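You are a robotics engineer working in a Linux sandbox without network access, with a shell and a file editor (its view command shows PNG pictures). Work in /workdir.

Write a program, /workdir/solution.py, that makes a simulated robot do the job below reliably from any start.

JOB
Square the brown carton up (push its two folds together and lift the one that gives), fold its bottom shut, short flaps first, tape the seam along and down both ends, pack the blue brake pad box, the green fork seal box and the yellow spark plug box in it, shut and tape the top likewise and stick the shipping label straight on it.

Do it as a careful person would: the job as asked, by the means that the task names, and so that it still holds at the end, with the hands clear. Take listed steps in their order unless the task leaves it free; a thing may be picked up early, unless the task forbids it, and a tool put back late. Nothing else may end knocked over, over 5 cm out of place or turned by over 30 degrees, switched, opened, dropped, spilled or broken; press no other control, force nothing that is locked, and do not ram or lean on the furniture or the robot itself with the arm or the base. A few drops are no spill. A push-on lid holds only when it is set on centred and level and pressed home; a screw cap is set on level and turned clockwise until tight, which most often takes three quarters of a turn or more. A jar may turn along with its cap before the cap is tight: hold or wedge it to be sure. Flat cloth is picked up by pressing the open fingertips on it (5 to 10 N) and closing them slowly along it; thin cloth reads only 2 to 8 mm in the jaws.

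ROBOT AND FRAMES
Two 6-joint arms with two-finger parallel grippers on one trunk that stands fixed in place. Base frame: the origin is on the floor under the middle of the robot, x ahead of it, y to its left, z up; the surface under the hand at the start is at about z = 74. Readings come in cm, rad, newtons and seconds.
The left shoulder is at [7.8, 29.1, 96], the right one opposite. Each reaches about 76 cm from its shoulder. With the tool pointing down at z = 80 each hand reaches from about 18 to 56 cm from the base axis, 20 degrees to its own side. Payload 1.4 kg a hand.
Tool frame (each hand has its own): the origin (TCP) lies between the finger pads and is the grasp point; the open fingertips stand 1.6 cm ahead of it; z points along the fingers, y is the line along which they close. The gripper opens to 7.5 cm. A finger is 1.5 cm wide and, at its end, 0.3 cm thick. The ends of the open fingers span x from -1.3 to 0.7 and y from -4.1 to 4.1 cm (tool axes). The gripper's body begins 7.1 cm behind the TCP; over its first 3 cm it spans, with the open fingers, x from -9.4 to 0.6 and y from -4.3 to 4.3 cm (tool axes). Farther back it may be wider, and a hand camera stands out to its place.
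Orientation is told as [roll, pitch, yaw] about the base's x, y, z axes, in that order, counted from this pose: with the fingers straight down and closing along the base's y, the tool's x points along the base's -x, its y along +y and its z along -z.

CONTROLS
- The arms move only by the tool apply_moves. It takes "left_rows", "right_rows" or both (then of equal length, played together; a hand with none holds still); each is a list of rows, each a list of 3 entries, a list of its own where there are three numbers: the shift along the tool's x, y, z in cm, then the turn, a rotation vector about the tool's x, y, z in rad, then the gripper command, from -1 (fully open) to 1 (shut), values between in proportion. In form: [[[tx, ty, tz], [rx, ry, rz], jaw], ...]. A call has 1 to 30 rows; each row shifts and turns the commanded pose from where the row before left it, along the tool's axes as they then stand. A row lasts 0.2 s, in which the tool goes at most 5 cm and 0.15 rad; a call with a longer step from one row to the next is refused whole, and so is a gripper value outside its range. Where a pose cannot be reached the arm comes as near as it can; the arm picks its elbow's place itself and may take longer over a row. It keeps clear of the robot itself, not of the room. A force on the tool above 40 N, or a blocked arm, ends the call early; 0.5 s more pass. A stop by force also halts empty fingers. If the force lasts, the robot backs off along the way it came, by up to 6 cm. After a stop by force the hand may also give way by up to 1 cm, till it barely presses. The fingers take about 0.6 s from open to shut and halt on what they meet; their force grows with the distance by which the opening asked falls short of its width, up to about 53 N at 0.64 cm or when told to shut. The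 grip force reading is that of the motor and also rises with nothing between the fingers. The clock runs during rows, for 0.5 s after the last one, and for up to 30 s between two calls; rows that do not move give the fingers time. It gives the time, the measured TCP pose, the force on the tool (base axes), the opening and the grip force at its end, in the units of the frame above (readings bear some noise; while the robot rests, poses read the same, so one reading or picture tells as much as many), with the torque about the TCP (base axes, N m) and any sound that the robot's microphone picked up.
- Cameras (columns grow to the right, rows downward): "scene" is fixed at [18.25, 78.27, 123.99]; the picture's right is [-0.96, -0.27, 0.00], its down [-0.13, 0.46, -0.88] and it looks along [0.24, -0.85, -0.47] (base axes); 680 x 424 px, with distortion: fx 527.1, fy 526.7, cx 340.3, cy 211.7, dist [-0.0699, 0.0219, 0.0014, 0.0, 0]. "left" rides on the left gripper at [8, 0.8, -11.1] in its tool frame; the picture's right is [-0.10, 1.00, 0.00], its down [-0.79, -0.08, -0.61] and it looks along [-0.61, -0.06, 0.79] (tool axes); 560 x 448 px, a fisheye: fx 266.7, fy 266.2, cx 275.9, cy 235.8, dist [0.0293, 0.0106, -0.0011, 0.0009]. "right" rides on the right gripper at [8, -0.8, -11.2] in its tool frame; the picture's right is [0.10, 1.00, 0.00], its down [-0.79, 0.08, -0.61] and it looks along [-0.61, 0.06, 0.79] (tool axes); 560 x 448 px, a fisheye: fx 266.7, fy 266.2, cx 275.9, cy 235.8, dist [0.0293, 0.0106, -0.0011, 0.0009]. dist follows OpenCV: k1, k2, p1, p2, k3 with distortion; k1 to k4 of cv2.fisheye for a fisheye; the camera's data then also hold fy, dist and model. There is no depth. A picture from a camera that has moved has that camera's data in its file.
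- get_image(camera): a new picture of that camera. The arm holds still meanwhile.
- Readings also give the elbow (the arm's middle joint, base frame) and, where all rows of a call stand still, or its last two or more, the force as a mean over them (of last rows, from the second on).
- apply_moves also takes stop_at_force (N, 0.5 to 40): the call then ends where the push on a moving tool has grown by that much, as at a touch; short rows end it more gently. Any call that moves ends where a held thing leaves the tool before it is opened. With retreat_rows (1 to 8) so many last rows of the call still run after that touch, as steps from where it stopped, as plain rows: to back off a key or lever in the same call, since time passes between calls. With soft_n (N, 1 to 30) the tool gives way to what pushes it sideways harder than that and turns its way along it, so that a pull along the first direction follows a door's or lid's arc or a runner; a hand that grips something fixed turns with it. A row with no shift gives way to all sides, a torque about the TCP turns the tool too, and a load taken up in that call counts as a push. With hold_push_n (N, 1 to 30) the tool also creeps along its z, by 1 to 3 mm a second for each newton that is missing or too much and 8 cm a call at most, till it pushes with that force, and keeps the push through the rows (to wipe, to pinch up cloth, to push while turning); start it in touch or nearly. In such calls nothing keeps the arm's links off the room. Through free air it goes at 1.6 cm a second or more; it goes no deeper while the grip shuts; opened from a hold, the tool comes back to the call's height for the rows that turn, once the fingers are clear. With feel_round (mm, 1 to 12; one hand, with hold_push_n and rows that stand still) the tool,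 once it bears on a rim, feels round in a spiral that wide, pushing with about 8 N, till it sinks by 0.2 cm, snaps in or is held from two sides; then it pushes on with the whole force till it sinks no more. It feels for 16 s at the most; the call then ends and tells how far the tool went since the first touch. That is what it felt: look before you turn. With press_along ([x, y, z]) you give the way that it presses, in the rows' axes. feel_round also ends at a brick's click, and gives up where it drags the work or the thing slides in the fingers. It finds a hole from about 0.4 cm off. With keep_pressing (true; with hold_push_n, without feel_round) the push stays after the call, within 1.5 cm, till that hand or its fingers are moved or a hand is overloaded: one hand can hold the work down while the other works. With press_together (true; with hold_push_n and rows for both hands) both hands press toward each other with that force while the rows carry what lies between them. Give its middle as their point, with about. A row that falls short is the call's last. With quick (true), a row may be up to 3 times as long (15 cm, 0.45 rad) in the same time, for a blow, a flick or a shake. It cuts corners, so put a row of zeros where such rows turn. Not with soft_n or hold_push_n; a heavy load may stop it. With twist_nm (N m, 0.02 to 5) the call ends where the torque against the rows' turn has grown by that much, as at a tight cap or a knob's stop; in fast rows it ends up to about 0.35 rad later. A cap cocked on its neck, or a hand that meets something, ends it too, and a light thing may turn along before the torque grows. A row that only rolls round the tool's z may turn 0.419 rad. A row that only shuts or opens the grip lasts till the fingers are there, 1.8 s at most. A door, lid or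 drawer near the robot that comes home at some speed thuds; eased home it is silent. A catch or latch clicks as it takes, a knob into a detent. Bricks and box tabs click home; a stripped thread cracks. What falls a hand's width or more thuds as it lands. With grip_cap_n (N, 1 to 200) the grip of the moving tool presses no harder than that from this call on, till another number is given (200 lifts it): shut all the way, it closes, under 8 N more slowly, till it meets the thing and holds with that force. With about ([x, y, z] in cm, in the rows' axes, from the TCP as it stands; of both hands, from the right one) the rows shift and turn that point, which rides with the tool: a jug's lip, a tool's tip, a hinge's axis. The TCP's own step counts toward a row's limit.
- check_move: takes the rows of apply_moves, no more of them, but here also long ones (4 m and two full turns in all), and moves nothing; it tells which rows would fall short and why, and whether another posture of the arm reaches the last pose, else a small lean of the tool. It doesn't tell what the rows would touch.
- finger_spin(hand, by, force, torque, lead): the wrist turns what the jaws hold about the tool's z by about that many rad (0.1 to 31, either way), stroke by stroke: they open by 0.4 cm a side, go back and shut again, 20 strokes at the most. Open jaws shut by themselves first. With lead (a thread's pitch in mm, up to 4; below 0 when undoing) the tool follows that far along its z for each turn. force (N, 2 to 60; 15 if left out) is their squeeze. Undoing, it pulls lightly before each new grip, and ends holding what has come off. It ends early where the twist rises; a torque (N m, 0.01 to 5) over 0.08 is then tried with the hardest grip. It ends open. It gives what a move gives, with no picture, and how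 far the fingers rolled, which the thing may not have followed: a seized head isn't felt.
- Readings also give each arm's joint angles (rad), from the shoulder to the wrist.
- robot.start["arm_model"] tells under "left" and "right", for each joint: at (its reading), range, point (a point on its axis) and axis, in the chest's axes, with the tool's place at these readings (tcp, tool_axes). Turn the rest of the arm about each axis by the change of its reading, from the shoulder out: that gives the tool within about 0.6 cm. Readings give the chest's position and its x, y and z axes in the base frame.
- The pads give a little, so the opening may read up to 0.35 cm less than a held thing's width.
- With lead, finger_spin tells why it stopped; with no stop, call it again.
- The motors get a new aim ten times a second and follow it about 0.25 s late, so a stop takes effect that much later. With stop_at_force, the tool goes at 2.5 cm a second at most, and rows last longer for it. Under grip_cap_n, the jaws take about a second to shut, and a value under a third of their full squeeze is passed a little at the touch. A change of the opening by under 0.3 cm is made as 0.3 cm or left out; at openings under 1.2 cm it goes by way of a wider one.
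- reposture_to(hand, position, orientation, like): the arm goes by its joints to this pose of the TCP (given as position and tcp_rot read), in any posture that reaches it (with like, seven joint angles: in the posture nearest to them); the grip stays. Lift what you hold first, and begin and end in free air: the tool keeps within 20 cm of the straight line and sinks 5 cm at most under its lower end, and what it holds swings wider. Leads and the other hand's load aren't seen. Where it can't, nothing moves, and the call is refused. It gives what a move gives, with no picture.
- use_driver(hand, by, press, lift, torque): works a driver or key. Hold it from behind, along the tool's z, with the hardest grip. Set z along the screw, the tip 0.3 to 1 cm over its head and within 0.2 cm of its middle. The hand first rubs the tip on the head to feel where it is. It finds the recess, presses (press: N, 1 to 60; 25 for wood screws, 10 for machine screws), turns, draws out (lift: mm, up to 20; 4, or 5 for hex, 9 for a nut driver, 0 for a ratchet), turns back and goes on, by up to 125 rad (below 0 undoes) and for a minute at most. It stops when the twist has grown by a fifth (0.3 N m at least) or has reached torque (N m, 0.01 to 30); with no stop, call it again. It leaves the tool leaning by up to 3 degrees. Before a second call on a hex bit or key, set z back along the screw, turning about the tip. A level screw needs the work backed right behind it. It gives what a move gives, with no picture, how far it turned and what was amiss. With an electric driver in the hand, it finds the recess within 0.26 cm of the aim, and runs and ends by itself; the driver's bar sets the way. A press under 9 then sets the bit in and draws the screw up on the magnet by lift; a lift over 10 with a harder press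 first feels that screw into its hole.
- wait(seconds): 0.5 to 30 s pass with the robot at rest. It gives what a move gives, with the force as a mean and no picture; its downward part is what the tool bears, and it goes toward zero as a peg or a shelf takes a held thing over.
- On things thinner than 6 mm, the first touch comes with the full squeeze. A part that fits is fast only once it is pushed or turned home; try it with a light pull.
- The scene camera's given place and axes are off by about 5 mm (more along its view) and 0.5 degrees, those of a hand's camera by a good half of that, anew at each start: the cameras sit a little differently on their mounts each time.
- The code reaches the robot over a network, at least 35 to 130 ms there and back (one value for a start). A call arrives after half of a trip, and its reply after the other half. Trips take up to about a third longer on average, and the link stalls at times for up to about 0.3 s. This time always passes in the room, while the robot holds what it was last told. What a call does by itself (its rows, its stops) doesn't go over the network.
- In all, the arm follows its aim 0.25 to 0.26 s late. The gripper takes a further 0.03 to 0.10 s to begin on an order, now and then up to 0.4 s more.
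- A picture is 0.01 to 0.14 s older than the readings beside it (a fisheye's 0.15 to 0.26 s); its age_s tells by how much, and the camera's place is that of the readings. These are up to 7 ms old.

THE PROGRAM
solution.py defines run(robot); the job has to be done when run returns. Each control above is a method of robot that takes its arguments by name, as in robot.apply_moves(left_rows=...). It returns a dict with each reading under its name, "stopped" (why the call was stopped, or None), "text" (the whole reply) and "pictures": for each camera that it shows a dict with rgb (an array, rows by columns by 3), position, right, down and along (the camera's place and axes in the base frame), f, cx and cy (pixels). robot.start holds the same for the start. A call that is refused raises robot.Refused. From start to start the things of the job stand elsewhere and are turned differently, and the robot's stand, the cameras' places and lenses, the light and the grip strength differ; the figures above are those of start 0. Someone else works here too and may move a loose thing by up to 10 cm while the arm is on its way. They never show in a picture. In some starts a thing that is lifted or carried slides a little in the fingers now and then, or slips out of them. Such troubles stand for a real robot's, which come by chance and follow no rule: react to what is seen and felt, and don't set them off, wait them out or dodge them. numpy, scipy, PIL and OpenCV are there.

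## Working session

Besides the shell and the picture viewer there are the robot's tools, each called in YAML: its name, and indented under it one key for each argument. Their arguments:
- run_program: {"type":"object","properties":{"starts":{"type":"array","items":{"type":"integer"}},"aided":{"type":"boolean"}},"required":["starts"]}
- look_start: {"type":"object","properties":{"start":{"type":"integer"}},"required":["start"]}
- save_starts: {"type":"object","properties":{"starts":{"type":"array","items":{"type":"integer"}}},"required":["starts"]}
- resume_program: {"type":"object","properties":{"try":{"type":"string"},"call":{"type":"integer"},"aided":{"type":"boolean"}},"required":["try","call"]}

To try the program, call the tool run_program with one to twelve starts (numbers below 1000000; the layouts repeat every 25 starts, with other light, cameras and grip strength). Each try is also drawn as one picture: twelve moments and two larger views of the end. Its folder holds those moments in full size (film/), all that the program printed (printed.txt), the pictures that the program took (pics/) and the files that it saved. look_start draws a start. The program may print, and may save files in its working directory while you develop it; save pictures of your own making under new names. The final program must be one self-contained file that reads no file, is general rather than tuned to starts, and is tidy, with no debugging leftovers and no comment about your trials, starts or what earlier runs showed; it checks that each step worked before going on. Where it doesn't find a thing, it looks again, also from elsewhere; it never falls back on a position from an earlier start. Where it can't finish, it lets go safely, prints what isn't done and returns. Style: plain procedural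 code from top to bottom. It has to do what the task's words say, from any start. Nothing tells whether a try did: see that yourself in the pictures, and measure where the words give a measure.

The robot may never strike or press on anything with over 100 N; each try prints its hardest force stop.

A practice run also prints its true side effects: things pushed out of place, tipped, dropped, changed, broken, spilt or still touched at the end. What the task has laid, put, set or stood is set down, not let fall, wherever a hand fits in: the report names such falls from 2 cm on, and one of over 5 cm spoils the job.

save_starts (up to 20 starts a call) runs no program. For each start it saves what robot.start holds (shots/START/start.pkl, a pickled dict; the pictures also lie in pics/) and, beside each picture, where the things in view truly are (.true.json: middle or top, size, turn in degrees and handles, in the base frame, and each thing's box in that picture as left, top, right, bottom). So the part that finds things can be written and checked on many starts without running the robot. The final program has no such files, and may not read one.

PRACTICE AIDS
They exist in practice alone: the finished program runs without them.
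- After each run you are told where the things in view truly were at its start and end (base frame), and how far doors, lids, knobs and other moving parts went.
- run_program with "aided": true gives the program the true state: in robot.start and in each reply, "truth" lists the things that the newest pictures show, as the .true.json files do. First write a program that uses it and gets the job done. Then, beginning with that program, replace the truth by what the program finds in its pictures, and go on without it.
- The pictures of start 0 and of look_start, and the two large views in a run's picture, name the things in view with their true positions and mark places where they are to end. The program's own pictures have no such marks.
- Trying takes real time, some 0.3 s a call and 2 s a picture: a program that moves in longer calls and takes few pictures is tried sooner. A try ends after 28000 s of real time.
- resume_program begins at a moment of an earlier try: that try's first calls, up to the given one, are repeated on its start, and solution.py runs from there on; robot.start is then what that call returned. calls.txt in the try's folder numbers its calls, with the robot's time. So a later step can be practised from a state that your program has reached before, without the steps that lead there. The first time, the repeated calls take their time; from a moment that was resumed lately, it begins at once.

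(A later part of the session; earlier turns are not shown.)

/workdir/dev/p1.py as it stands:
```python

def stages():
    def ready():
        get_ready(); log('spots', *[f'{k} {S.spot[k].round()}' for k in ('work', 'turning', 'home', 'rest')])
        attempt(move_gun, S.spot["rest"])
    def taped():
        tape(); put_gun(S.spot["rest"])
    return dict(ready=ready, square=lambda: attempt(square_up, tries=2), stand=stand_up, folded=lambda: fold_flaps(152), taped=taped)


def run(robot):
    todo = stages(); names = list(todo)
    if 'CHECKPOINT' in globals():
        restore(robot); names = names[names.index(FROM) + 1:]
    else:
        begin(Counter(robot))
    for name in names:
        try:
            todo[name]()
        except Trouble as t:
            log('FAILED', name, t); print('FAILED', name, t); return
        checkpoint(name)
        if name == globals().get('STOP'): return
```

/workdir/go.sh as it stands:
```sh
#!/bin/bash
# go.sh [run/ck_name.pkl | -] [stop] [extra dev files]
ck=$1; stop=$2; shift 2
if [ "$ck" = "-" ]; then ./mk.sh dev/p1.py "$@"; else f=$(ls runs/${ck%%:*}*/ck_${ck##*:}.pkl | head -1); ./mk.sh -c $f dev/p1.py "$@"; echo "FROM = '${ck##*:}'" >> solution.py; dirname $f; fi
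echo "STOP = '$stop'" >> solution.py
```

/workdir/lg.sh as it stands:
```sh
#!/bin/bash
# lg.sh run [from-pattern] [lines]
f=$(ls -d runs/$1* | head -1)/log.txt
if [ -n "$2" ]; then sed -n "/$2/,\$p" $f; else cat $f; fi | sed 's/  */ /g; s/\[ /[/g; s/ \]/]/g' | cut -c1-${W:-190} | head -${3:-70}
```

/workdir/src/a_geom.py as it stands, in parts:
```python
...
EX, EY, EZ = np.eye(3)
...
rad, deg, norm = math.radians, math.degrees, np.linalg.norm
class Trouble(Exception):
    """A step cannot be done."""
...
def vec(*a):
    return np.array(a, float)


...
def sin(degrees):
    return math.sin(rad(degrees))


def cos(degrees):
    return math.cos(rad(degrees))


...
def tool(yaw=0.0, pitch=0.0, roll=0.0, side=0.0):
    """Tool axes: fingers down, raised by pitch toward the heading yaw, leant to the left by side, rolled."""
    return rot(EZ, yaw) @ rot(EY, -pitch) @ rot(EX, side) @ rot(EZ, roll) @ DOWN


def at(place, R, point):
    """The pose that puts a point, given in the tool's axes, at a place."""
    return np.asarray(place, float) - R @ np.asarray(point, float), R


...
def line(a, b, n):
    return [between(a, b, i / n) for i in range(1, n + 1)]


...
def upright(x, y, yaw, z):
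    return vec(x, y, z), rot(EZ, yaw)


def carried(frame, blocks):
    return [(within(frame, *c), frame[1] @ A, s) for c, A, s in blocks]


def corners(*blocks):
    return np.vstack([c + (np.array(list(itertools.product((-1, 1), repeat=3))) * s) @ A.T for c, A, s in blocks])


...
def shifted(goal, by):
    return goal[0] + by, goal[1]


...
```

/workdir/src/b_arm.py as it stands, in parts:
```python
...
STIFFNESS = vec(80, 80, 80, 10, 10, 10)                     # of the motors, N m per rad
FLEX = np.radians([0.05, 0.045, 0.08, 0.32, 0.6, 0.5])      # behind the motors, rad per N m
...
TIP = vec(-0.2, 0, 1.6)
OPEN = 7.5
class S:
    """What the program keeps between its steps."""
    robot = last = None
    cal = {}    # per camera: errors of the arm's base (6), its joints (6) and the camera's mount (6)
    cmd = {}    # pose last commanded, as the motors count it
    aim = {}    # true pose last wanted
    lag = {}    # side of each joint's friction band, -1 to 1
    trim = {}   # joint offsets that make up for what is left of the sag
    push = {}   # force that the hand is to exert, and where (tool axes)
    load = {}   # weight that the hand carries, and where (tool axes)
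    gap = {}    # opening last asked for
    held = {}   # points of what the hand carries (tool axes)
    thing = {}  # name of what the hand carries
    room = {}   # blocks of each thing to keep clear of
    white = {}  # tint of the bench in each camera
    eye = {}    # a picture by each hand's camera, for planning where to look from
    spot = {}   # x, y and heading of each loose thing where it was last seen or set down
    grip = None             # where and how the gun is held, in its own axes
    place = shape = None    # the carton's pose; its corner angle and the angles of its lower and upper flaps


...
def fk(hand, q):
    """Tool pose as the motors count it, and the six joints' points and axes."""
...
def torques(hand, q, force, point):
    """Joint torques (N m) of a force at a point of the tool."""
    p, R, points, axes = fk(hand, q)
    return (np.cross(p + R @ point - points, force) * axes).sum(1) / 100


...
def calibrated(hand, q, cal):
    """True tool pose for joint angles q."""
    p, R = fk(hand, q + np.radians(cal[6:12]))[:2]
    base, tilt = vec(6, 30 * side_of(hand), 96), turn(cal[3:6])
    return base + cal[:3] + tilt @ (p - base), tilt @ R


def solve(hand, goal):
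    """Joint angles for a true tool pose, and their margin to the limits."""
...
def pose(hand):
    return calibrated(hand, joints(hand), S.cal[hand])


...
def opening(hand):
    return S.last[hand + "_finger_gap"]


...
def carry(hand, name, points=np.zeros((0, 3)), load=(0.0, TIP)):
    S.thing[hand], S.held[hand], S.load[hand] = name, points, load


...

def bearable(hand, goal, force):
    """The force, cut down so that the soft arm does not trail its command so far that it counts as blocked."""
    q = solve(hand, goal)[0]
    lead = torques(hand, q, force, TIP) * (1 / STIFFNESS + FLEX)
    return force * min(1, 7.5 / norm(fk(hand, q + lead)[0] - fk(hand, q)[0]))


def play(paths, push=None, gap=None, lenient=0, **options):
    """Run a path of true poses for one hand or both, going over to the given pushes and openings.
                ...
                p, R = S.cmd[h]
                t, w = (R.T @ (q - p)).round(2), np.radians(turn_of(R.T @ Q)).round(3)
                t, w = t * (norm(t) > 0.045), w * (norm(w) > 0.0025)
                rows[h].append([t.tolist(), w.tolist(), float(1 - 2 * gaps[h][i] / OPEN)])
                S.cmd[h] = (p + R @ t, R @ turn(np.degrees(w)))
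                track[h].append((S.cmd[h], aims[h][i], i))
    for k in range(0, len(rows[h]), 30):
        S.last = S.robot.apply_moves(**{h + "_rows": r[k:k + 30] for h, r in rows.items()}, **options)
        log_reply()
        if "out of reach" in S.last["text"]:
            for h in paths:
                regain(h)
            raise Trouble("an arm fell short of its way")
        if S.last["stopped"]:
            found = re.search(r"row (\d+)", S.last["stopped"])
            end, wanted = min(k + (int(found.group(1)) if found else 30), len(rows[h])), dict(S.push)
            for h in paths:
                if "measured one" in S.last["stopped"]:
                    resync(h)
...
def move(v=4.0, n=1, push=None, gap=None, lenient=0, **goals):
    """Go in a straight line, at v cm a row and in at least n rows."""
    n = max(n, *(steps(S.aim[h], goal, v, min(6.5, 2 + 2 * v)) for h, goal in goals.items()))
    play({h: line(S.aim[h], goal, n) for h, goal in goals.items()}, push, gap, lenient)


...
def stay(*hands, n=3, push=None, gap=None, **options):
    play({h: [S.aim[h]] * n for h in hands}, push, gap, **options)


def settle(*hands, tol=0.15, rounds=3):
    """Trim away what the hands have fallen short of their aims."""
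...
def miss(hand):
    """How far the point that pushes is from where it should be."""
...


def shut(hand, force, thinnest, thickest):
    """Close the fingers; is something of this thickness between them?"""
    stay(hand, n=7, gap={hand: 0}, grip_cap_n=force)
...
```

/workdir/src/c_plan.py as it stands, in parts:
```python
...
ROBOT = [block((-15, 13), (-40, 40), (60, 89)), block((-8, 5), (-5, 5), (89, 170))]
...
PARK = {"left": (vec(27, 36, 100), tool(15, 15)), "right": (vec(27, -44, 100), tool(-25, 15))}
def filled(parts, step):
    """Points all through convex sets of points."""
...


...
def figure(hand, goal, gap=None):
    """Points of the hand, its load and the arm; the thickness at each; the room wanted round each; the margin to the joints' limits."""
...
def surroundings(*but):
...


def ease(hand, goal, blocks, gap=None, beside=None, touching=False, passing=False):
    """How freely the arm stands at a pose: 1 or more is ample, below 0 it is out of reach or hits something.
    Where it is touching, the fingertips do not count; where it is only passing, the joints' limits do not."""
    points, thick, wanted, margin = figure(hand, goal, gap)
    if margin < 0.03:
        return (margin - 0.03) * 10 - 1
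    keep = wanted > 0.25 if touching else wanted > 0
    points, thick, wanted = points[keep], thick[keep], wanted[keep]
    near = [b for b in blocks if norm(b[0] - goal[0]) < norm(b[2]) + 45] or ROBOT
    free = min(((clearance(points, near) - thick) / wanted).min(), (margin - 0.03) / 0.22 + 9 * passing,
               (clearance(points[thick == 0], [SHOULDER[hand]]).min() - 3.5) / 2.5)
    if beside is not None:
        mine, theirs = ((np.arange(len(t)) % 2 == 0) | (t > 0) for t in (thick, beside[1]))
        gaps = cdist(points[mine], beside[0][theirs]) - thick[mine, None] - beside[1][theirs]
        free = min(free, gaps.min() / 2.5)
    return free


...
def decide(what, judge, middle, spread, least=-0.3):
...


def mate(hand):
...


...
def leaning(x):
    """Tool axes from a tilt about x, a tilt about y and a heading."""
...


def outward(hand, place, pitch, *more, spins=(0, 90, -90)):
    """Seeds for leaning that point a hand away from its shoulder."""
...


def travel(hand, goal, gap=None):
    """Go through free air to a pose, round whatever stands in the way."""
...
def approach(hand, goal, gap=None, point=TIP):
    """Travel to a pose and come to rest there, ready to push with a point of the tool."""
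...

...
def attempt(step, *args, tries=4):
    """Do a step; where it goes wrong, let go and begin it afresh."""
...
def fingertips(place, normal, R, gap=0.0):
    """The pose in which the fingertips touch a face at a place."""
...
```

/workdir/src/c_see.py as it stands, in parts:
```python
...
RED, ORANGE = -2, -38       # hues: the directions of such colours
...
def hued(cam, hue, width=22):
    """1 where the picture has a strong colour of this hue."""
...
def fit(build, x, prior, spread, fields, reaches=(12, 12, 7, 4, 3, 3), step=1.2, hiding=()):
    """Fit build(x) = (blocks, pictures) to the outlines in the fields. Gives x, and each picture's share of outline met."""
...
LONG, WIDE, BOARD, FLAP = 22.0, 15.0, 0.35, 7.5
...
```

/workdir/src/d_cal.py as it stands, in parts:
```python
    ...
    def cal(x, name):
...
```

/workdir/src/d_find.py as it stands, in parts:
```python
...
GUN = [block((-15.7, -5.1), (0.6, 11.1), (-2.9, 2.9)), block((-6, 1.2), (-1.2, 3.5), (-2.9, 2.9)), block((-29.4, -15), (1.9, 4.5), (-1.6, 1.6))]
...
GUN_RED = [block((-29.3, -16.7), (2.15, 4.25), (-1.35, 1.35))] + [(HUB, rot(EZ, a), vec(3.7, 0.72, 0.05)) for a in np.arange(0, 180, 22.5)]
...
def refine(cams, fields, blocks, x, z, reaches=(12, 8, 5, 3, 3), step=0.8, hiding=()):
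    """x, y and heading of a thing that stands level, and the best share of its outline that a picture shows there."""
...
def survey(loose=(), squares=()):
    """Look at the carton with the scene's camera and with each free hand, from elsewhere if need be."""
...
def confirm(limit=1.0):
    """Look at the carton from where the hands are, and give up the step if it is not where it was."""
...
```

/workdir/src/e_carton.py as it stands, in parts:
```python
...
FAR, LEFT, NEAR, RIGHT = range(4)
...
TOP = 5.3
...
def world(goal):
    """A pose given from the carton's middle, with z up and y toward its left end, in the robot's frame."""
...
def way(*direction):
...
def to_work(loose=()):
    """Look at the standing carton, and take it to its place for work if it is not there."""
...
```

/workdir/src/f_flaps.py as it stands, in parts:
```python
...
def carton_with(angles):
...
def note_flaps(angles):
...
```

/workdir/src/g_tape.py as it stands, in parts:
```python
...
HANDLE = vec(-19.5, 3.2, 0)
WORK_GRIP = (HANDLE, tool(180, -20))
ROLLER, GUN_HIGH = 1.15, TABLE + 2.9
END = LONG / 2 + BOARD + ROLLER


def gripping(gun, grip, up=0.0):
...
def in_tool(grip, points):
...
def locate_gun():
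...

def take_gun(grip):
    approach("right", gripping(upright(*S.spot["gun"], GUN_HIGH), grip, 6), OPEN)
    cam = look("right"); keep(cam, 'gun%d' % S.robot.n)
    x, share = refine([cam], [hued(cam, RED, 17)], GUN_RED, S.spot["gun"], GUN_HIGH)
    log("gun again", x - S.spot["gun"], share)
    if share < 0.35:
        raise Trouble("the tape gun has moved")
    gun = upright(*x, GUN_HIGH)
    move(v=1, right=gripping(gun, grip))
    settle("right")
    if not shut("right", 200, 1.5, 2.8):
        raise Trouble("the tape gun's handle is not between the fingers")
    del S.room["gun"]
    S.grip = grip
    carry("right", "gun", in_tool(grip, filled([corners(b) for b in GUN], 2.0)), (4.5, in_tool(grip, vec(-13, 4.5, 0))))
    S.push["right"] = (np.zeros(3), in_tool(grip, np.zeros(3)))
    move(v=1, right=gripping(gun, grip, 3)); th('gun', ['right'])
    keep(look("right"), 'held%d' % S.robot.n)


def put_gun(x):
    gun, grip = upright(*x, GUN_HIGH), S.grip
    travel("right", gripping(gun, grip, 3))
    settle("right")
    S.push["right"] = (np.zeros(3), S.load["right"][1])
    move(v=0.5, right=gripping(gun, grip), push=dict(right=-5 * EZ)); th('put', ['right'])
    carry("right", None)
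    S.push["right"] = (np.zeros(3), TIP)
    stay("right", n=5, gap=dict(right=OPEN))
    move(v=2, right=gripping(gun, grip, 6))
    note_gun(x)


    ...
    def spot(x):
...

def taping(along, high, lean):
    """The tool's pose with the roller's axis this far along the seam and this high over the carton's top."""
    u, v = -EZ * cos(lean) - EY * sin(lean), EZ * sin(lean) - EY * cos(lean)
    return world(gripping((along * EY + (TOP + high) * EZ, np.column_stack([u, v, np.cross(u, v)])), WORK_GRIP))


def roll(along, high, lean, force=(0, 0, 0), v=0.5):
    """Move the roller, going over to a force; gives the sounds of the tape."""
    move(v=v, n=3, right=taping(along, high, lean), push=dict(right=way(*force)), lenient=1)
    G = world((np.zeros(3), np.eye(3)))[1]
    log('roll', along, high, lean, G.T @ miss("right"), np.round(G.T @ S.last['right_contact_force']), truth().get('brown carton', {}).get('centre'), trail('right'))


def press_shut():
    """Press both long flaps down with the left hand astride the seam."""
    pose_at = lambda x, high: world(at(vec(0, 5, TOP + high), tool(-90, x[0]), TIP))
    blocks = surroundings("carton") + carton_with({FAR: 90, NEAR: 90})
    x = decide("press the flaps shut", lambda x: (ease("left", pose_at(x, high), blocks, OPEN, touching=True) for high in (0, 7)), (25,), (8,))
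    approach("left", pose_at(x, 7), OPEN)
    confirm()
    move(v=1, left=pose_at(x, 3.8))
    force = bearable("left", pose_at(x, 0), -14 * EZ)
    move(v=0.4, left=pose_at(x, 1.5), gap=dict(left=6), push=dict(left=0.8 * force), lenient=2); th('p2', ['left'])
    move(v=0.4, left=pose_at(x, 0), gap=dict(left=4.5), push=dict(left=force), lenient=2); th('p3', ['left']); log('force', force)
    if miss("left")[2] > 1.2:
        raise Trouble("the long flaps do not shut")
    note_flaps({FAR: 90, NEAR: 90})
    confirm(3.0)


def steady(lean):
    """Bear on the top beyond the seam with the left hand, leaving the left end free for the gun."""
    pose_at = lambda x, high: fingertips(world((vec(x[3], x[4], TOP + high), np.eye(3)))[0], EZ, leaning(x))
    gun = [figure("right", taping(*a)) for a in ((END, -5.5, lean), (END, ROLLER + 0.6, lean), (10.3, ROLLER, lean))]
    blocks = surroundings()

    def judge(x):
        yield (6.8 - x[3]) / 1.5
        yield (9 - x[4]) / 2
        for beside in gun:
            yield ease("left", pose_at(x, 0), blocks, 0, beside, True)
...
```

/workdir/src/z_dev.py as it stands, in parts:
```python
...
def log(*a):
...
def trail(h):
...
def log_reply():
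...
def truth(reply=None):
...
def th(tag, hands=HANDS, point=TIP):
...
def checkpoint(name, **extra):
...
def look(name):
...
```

View /tmp/m.png

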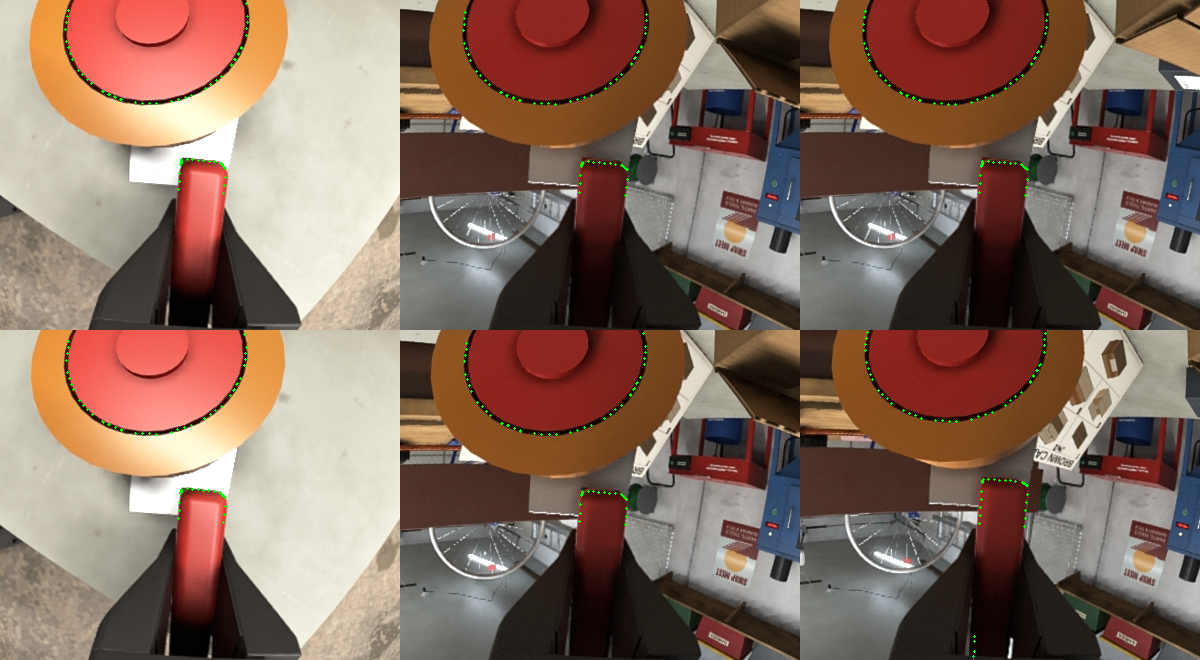

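```bash
cd /workdir; grep -h -o "stopped in row[^|]*" runs/0[4-7]*/log.txt | sed 's/row [0-9]*/row N/' | sort | uniq -c | sort -rn | head; python3 - <<'EOF'
import re
s=open('src/b_arm.py').read()
s=s.replace('''def bearable(hand, goal, force):
    """The force, cut down so that the soft arm does not trail its command so far that it counts as blocked."""
    q = solve(hand, goal)[0]
    lead = torques(hand, q, force, TIP) * (1 / STIFFNESS + FLEX)
    return force * min(1, 7.5 / norm(fk(hand, q + lead)[0] - fk(hand, q)[0]))
''','''def leading(hand, goal, force):
    """The pose to aim for so that the soft arm stands at goal and its fingertips exert a force."""
    q = solve(hand, goal)[0]
    return calibrated(hand, q + torques(hand, q, force, TIP) * (1 / STIFFNESS + FLEX), S.cal[hand])


def bearable(hand, goal, force):
    """The force, cut down so that the arm does not count as blocked for trailing its aim at the end of a call."""
    return force * min(1, 7.5 / norm(leading(hand, goal, force)[0] - goal[0]))
''')
s=s.replace('''        log_reply()
''','''        log_reply()
        S.heard += re.findall(r"rip|snap|thud", "".join(re.findall(r"heard.*", S.last["text"])))
''')
s=s.replace('''    grip = None  ''','''    heard = []  # sounds since the list was last emptied
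    grip = None  ''')
open('src/b_arm.py','w').write(s)
s=open('src/c_plan.py').read()
s=s.replace("- thick[mine, None] - beside[1][theirs]","- 1.5 * (thick[mine, None] + beside[1][theirs])")
open('src/c_plan.py','w').write(s)
s=open('src/g_tape.py').read()
a=s.index('def take_gun'); b=s.index('def put_gun')
s=s[:a]+'''def hold_gun(grip):
    S.grip = grip
    carry("right", "gun", in_tool(grip, filled([corners(b) for b in GUN], 2.0)), (4.5, in_tool(grip, vec(-13, 4.5, 0))))
    S.push["right"] = (S.push["right"][0], in_tool(grip, np.zeros(3)))


def take_gun(grip):
    approach("right", gripping(upright(*S.spot["gun"], GUN_HIGH), grip, 6), OPEN)
    cam = look("right")
    x, share = refine([cam], [hued(cam, RED, 17)], GUN_RED, S.spot["gun"], GUN_HIGH)
    log("gun again", x - S.spot["gun"], share)
    if share < 0.35:
        raise Trouble("the tape gun has moved")
    gun = upright(*x, GUN_HIGH)
    move(v=1, right=gripping(gun, grip))
    settle("right")
    if not shut("right", 200, 1.5, 2.8):
        raise Trouble("the tape gun's handle is not between the fingers")
    del S.room["gun"]
    hold_gun(grip)
    move(v=1, right=gripping(gun, grip, 3)); th('gun', ['right'])


def check_grip():
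    """See by its red hub how far the gun has slid in the fingers."""
    cam, (p, R) = look("right"), pose("right")
    Q = R @ S.grip[1].T
    build = lambda x: (carried((p - Q @ (S.grip[0] + (x[0], 0, x[1])), Q), GUN_RED[1:]), [cam])
    x, shares = fit(build, (0, 0), np.zeros(2), (1, 1), [hued(cam, RED, 17)], (40, 25, 12, 6, 4, 4), 0.4)
    log("grip", x, shares)
    if shares[0] > 0.3:
        hold_gun((S.grip[0] + (x[0], 0, x[1]), S.grip[1]))
    if opening("right") < 1.5 or shares[0] <= 0.3 or np.any(np.abs(S.grip[0] - HANDLE) > (2.5, 1, 0.9)):
        raise Trouble("the tape gun has slipped in the fingers")


'''+s[b:]
a=s.index('def taping')
s=s[:a]+'''def taping(along, high, lean):
    """The tool's pose with the roller's axis this far along the seam and this high over the carton's top."""
    u, v = -EZ * cos(lean) - EY * sin(lean), EZ * sin(lean) - EY * cos(lean)
    return world(gripping((along * EY + (TOP + high) * EZ, np.column_stack([u, v, np.cross(u, v)])), S.grip))


def roll(*legs):
    """Take the roller through legs (along, high, lean, force, rows). Where it presses, the left hand, if it is on the carton,
    bears down hard meanwhile. Gives the number of times that the tape was heard to pay out."""
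    path, forces = [S.aim["right"]], [S.push["right"][0]]
    for along, high, lean, force, n in legs:
        path += line(path[-1], taping(along, high, lean), n)
        forces += list(np.linspace(forces[-1], way(*force), n + 1)[1:])
    S.heard, light = [], S.push["left"][0]
    if np.any(light) and np.any(forces):
        hard = np.vstack([np.linspace(light, -BEAR * EZ, 5)[1:], np.tile(-BEAR * EZ, (len(path) - 1, 1)), np.linspace(-BEAR * EZ, light, 5)[1:]])
        play(dict(left=[S.aim["left"]], right=path[:1] * 3 + path + path[-1:] * 4),
             dict(left=hard, right=np.array(forces[:1] * 3 + forces + forces[-1:] * 4)), lenient=1)
    else:
        play(dict(right=path[1:]), dict(right=np.array(forces[1:])), lenient=1)
    G = world((np.zeros(3), np.eye(3)))[1]
    log('roll', legs[-1][:3], G.T @ miss("right"), np.round(G.T @ S.last['right_contact_force']), G.T @ miss("left"), truth().get('brown carton', {}).get('centre'), trail('left'))
    if "snap" in S.heard:
        raise Trouble("the tape parted too soon")
    return S.heard.count("rip")


def tape_end(side, lean, start, stop):
    """Roll the tape onto an end wall between two depths."""
    for force in (6.5, 8):
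        roll((side * (END + 0.8), -start, lean, NONE, 4))
        settle("right")
        push, along = (0, -side * force, 0), side * END
        if roll((along, -start, lean, NONE, 2), (along, -start, lean, push, 3), (along, -stop, lean, push, 9), (along, -stop, lean, push, 1),
                (along + side * 0.6, -stop, lean, NONE, 3)):
            return
    raise Trouble("the tape does not take on an end of the carton")


def press_shut():
    """Press both long flaps down with the left hand astride the seam."""
    pose_at = lambda x, high: world(at(vec(0, 5, TOP + high), tool(-90, x[0]), TIP))
    blocks = surroundings("carton") + carton_with({FAR: 90, NEAR: 90})
    x = decide("press the flaps shut", lambda x: (ease("left", pose_at(x, high), blocks, OPEN, touching=True) for high in (0, 7)), (25,), (8,))
    approach("left", pose_at(x, 7), OPEN)
    confirm()
    move(v=1, left=pose_at(x, 3.8))
    force = bearable("left", pose_at(x, 0), -14 * EZ)
    move(v=0.4, left=pose_at(x, 1.5), gap=dict(left=6), push=dict(left=0.8 * force), lenient=2); th('p2', ['left'])
    move(v=0.4, left=pose_at(x, 0), gap=dict(left=4.5), push=dict(left=force), lenient=2); th('p3', ['left']); log('force', force)


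def lift_left():
    stay("left", push=dict(left=np.zeros(3)))
    move(v=1, left=shifted(S.aim["left"], 4 * EZ - S.aim["left"][1][:, 2]))
    travel("left", PARK["left"])


def steady(lean):
    """Bear on the top beyond the seam with the left hand, leaving the left end free for the gun."""
    pose_at = lambda x, high=0: fingertips(world((vec(x[3], x[4], TOP + high), np.eye(3)))[0], EZ, leaning(x))
    guns = [figure("right", taping(*a, lean)) for a in ((END + 1, -DOWN_END), (END + 1, ROLLER + 0.6), (END, -1), (9, ROLLER))]
    blocks = surroundings()

    def judge(x):
        yield (7.2 - x[3]) / 1.5
        yield (10.5 - x[4]) / 2
        for gun in guns:
            yield ease("left", pose_at(x), blocks, 0, gun, True)
            yield ease("left", leading("left", pose_at(x), -BEAR * EZ), ROBOT, 0, [part[gun[2] != 1] for part in gun[:2]])
        yield ease("left", pose_at(x, 4), blocks, 0, mate("left"), True)

    x = decide("steady the carton", judge, (*outward("left", S.place[0], 55, spins=(0,))[0], 5.3, 7), (20, 20, 60, 1, 3))
    approach("left", pose_at(x, 4), 0)
    confirm(2.5)
    move(v=0.5, left=pose_at(x), push=dict(left=bearable("left", pose_at(x), -8 * EZ)), lenient=2); th('steady')


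def tape(lean=45):
    """Run the gun's roller up the right end, along the seam and down the left end, and pull away to part the tape."""
    if S.thing["right"]:
        put_gun(S.spot["rest"])
    to_work((FAR, NEAR))
    locate_gun()
    take_gun(WORK_GRIP)
    travel("right", taping(-END - 4, -DOWN_END, 0))
    press_shut()
    check_grip()
    tape_end(-1, 0, DOWN_END, 1.2); th('end', ['left'])
    if miss("left")[2] > 1.3:
        raise Trouble("the long flaps do not shut")
    roll((-END - 0.6, ROLLER + 0.7, 0, NONE, 6), (-10.2, ROLLER + 0.7, 0, NONE, 5))
    settle("right")
    down = (0, 0, -6)
    if roll((-10.2, ROLLER, 0, down, 4), (-2.5, ROLLER, 0, down, 13)) < 2:
        raise Trouble("the tape does not take on the seam")
    note_flaps({FAR: 90, NEAR: 90})
    lift_left()
    roll((4, ROLLER, 25, down, 13)); th('top')
    checkpoint('top')
    steady(lean)
    check_grip()
    if not roll((10.2, ROLLER, lean, down, 13), (10.2, ROLLER + 0.7, lean, NONE, 3)):
        raise Trouble("the tape does not take on the seam")
    roll((END + 0.8, ROLLER + 0.7, lean, NONE, 6))
    tape_end(1, lean, 1.2, DOWN_END); th('end')
    lift_left()
    S.heard = []
    move(v=1, right=taping(END + 10, 1 - DOWN_END, lean)); th('cut')
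    if "snap" not in S.heard:
        raise Trouble("the tape was not heard to part")
    put_gun(S.spot["rest"])
    survey((FAR, NEAR))
    if min(S.shape[2][FAR], S.shape[2][NEAR]) < 80:
        raise Trouble("the tape does not hold the flaps shut")
    note_flaps({FAR: 90, NEAR: 90})
'''
s=s.replace('''END = LONG / 2 + BOARD + ROLLER
''','''END, DOWN_END = LONG / 2 + BOARD + ROLLER, 6.2
BEAR, NONE = 17.0, (0, 0, 0)
''')
open('src/g_tape.py','w').write(s)
s=open('dev/p1.py').read()
s=s.replace('''    def taped():
        tape(); put_gun(S.spot["rest"])
''','').replace('taped=taped','taped=lambda: attempt(tape, tries=1)')
open('dev/p1.py','w').write(s)
EOF
./go.sh 069:folded taped
```

```text
     15 stopped in row N (left hand): the arm was blocked (hand on something outside); the commanded pose is now the measured one
      7 stopped in row N (left hand): the arm was blocked
      2 stopped in row N (right hand): the held thing left the tool; the commanded pose is now the measured one stopped in row 4 (right hand): the held thing left the tool; the commanded pose is now the measured one
      2 stopped in row N (left hand): the arm was blocked (hand on something outside); the commanded pose is now the measured one stopped in row 12 (left hand): the arm was blocked (hand on something outside); the commanded pose is now the measured one
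      1 stopped in row N (right hand): the held thing left the tool; the commanded pose is now the measured one
      1 stopped in row N (left hand): the arm was blocked; the commanded pose is now the measured one stopped in row 3 (left hand): the arm was blocked; the commanded pose is now the measured one
      1 stopped in row N (left hand): the arm was blocked (hand on something outside); the commanded pose is now the measured one stopped in row 4 (left hand): the arm was blocked (hand on something outside); the commanded pose is now the measured one
resume at call 353
runs/069_start1
```

resume_program:
  try: "069_start1"
  call: 353
  aided: true

```text
start 1: the program ran to its end; ended at 728 s after 43 calls; force stops 0; side effects: pc carton front bottom is still touched; pc gun is still touched; picture: runs/078_start1/film.png
truly, at the start (base frame, cm): brown carton middle [48.0, -12.0, 74.2], turned -90.0 degrees; blue brake pad box middle [46.6, 25.2, 75.8], turned -9.0 degrees; brown carton inside top [43.5, -12.0, 81.8], turned -90.0 degrees; green fork seal box middle [43.9, 10.5, 75.7], turned -10.0 degrees; yellow spark plug box middle [45.8, 17.7, 75.7], turned -8.0 degrees; shipping label middle [59.9, 13.0, 81.5], turned -90.0 degrees; brown carton left bottom flap middle [39.5, -8.5, 74.8], turned to 0.0 degrees (shut 90.0, open 0.0); brown carton front bottom flap middle [39.1, -12.0, 74.2], turned to 0.0 degrees (shut 90.0, open 0.0); brown carton left wall middle [48.0, -8.5, 74.8], turned to 2.0 degrees (shut 90.0, open 0.0); brown carton back bottom flap middle [39.1, -27.0, 75.1], turned to 0.0 degrees (shut 90.0, open 0.0); brown carton right bottom flap middle [39.5, -30.5, 74.4], turned to -0.0 degrees (shut 90.0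, open 0.0); brown carton back wall middle [48.0, -27.0, 75.1], turned to 178.0 degrees (shut 90.0, open 0.0); brown carton left top flap middle [56.5, -8.5, 74.8], turned to 0.0 degrees (shut 90.0, open 0.0); brown carton front top flap middle [56.9, -12.0, 74.2], turned to 0.0 degrees (shut 90.0, open 0.0); brown carton right wall middle [48.0, -30.5, 74.4], turned to 2.0 degrees (shut 90.0, open 0.0); brown carton back top flap middle [56.9, -27.0, 75.1], turned to 0.0 degrees (shut 90.0, open 0.0)
truly, at the end (base frame, cm): brown carton middle [34.5, -17.6, 86.6], turned -56.0 degrees; blue brake pad box middle [46.6, 25.2, 75.8], turned -9.0 degrees; brown carton inside top [40.8, -13.3, 91.1], turned -56.0 degrees; green fork seal box middle [43.9, 10.5, 75.7], turned -10.0 degrees; yellow spark plug box middle [45.8, 17.7, 75.7], turned -8.0 degrees; shipping label middle [59.9, 13.0, 81.5], turned -90.0 degrees; brown carton back bottom flap middle [45.0, -11.3, 94.0], turned to 53.2 degrees (shut 90.0, open 0.0); brown carton front bottom flap middle [37.0, -15.9, 94.0], turned to 53.3 degrees (shut 90.0, open 0.0); red tape gun middle [47.5, -30.6, 106.7], turned -148.0 degrees; brown carton left bottom flap middle [36.8, -7.6, 91.0], turned to 94.1 degrees (shut 90.0, open 0.0); brown carton right bottom flap middle [45.3, -19.6, 91.1], turned to 93.2 degrees (shut 90.0, open 0.0); brown carton back wall middle [47.6, -9.5, 86.6], turned to 92.6 degrees (shut 90.0, open 0.0); brown carton left wall middle [34.8, -4.3, 86.6], turned to 87.4 degrees (shut 90.0, open 0.0); brown carton right wall middle [47.3, -22.8, 86.6], turned to 87.4 degrees (shut 90.0, open 0.0); brown carton back top flap middle [47.5, -9.6, 77.8], turned to 0.8 degrees (shut 90.0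, open 0.0); brown carton front top flap middle [34.5, -17.6, 77.8], turned to 0.7 degrees (shut 90.0, open 0.0)
truly, parts that move: brown carton left bottom flap turns from 90 (shut) to 0 (open) degrees: 0 at the start, 0 to 94.2 on the way, 94.1 at the end; brown carton front bottom flap turns from 90 (shut) to 0 (open) degrees: 0 at the start, 0 to 90.5 on the way, 53.3 at the end; brown carton left wall turns from 90 (shut) to 0 (open) degrees: 2 at the start, 2 to 88.5 on the way, 87.4 at the end; brown carton back bottom flap turns from 90 (shut) to 0 (open) degrees: 0 at the start, 0 to 90.4 on the way, 53.2 at the end; brown carton right bottom flap turns from 90 (shut) to 0 (open) degrees: -0 at the start, -0 to 93.3 on the way, 93.2 at the end; brown carton back wall turns from 90 (shut) to 0 (open) degrees: 178 at the start, 91.5 to 178 on the way, 92.6 at the end; brown carton left top flap turns from 90 (shut) to 0 (open) degrees: 0 at the start, 0 to 0 on the way, -0 at the end; brown carton front top flap turns from 90 (shut) to 0 (open) degrees: 0 at the start, 0 to 0.7 on the way, 0.7 at the end
FAILED taped the tape does not take on the seam
```

```bash
cd /workdir; W=200 ./lg.sh 078 "" 70
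```

```text
== tape
carton [0. 0.06 0.06 91.36 48.63 45.8] [0.92 0.58 0.93] [0.97 0.93 0.98] err [-0.07 -0.46 0.] spread 0.01 sq 88.5
gun [55.4 -56.76 28.75] 0.71 0.82
gun again [-0.21 0.18 0.51] 0.8048780487804879
gun #372 [40.4, -25.4, 86.6] -55.0 90 bb=47 fb=48 lb=94 rb=93 ft=1 lw=88 R[37. -63.5 78.5] e[0.1 -0.3 0.2] F[1 -1 -5] g2.2 d3.5/5
decide press the flaps shut [46.34] 1.0
carton [-0.09 0.12 -0.02 90.86] [0.96 0.58 0.91] [0.99 0.84 0.96] err [-0.16 -0.35 0.] spread 0.04 sq 88.5
p2 #383 [40.4, -25.4, 86.6] -55.0 90 bb=71 fb=71 lb=94 rb=93 ft=1 lw=88 L[43.6 -17.5 94.] e[-0.1 -0.1 0.6] F[2 -2 7] g6.2 d5.1/9
p3 #384 [40.4, -25.4, 86.6] -55.0 90 bb=83 fb=83 lb=94 rb=93 ft=1 lw=88 L[43.7 -17.7 93.1] e[0.1 -0.4 1.2] F[0 0 9] g4.5 d8.7/14
force [-0. -0. -7.87]
grip [-0.41 -0.23] [0.72]
roll (-13.3, -6.2, 0) [0.19 0.48 0.16] [3. -4. -1.] [-0.17 -0.42 1.23] [40.4, -25.4, 86.6] 8.8/14
 !! 389 ['8.3/14', '3.3/8'] heard: rip, rip
roll (-13.1, -1.2, 0) [-0.54 0.71 -0.] [-3. 5. -7.] [-0.14 -0.6 0.54] [39.7, -24.3, 86.6] 8.3/14
end #389 [39.7, -24.3, 86.6] -53.0 90 bb=90 fb=90 lb=94 rb=93 ft=1 lw=88 L[43.9 -17.9 92.4] e[0.2 -0.6 0.5] F[-1 0 9] g4.5 d8.3/14
roll (-10.2, 1.8499999999999999, 0) [-0. 0.35 0.11] [2. -4. -2.] [-0.15 -0.61 0.55] [39.7, -24.3, 86.6] 8.3/14
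roll (-2.5, 1.15, 0) [-1.38 -5.94 -2.11] [3. -6. -2.] [-0.17 -0.61 0.54] [37.5, -22.1, 86.6] 8.3/14
TROUBLE the tape does not take on the seam
FAILED taped the tape does not take on the seam
```

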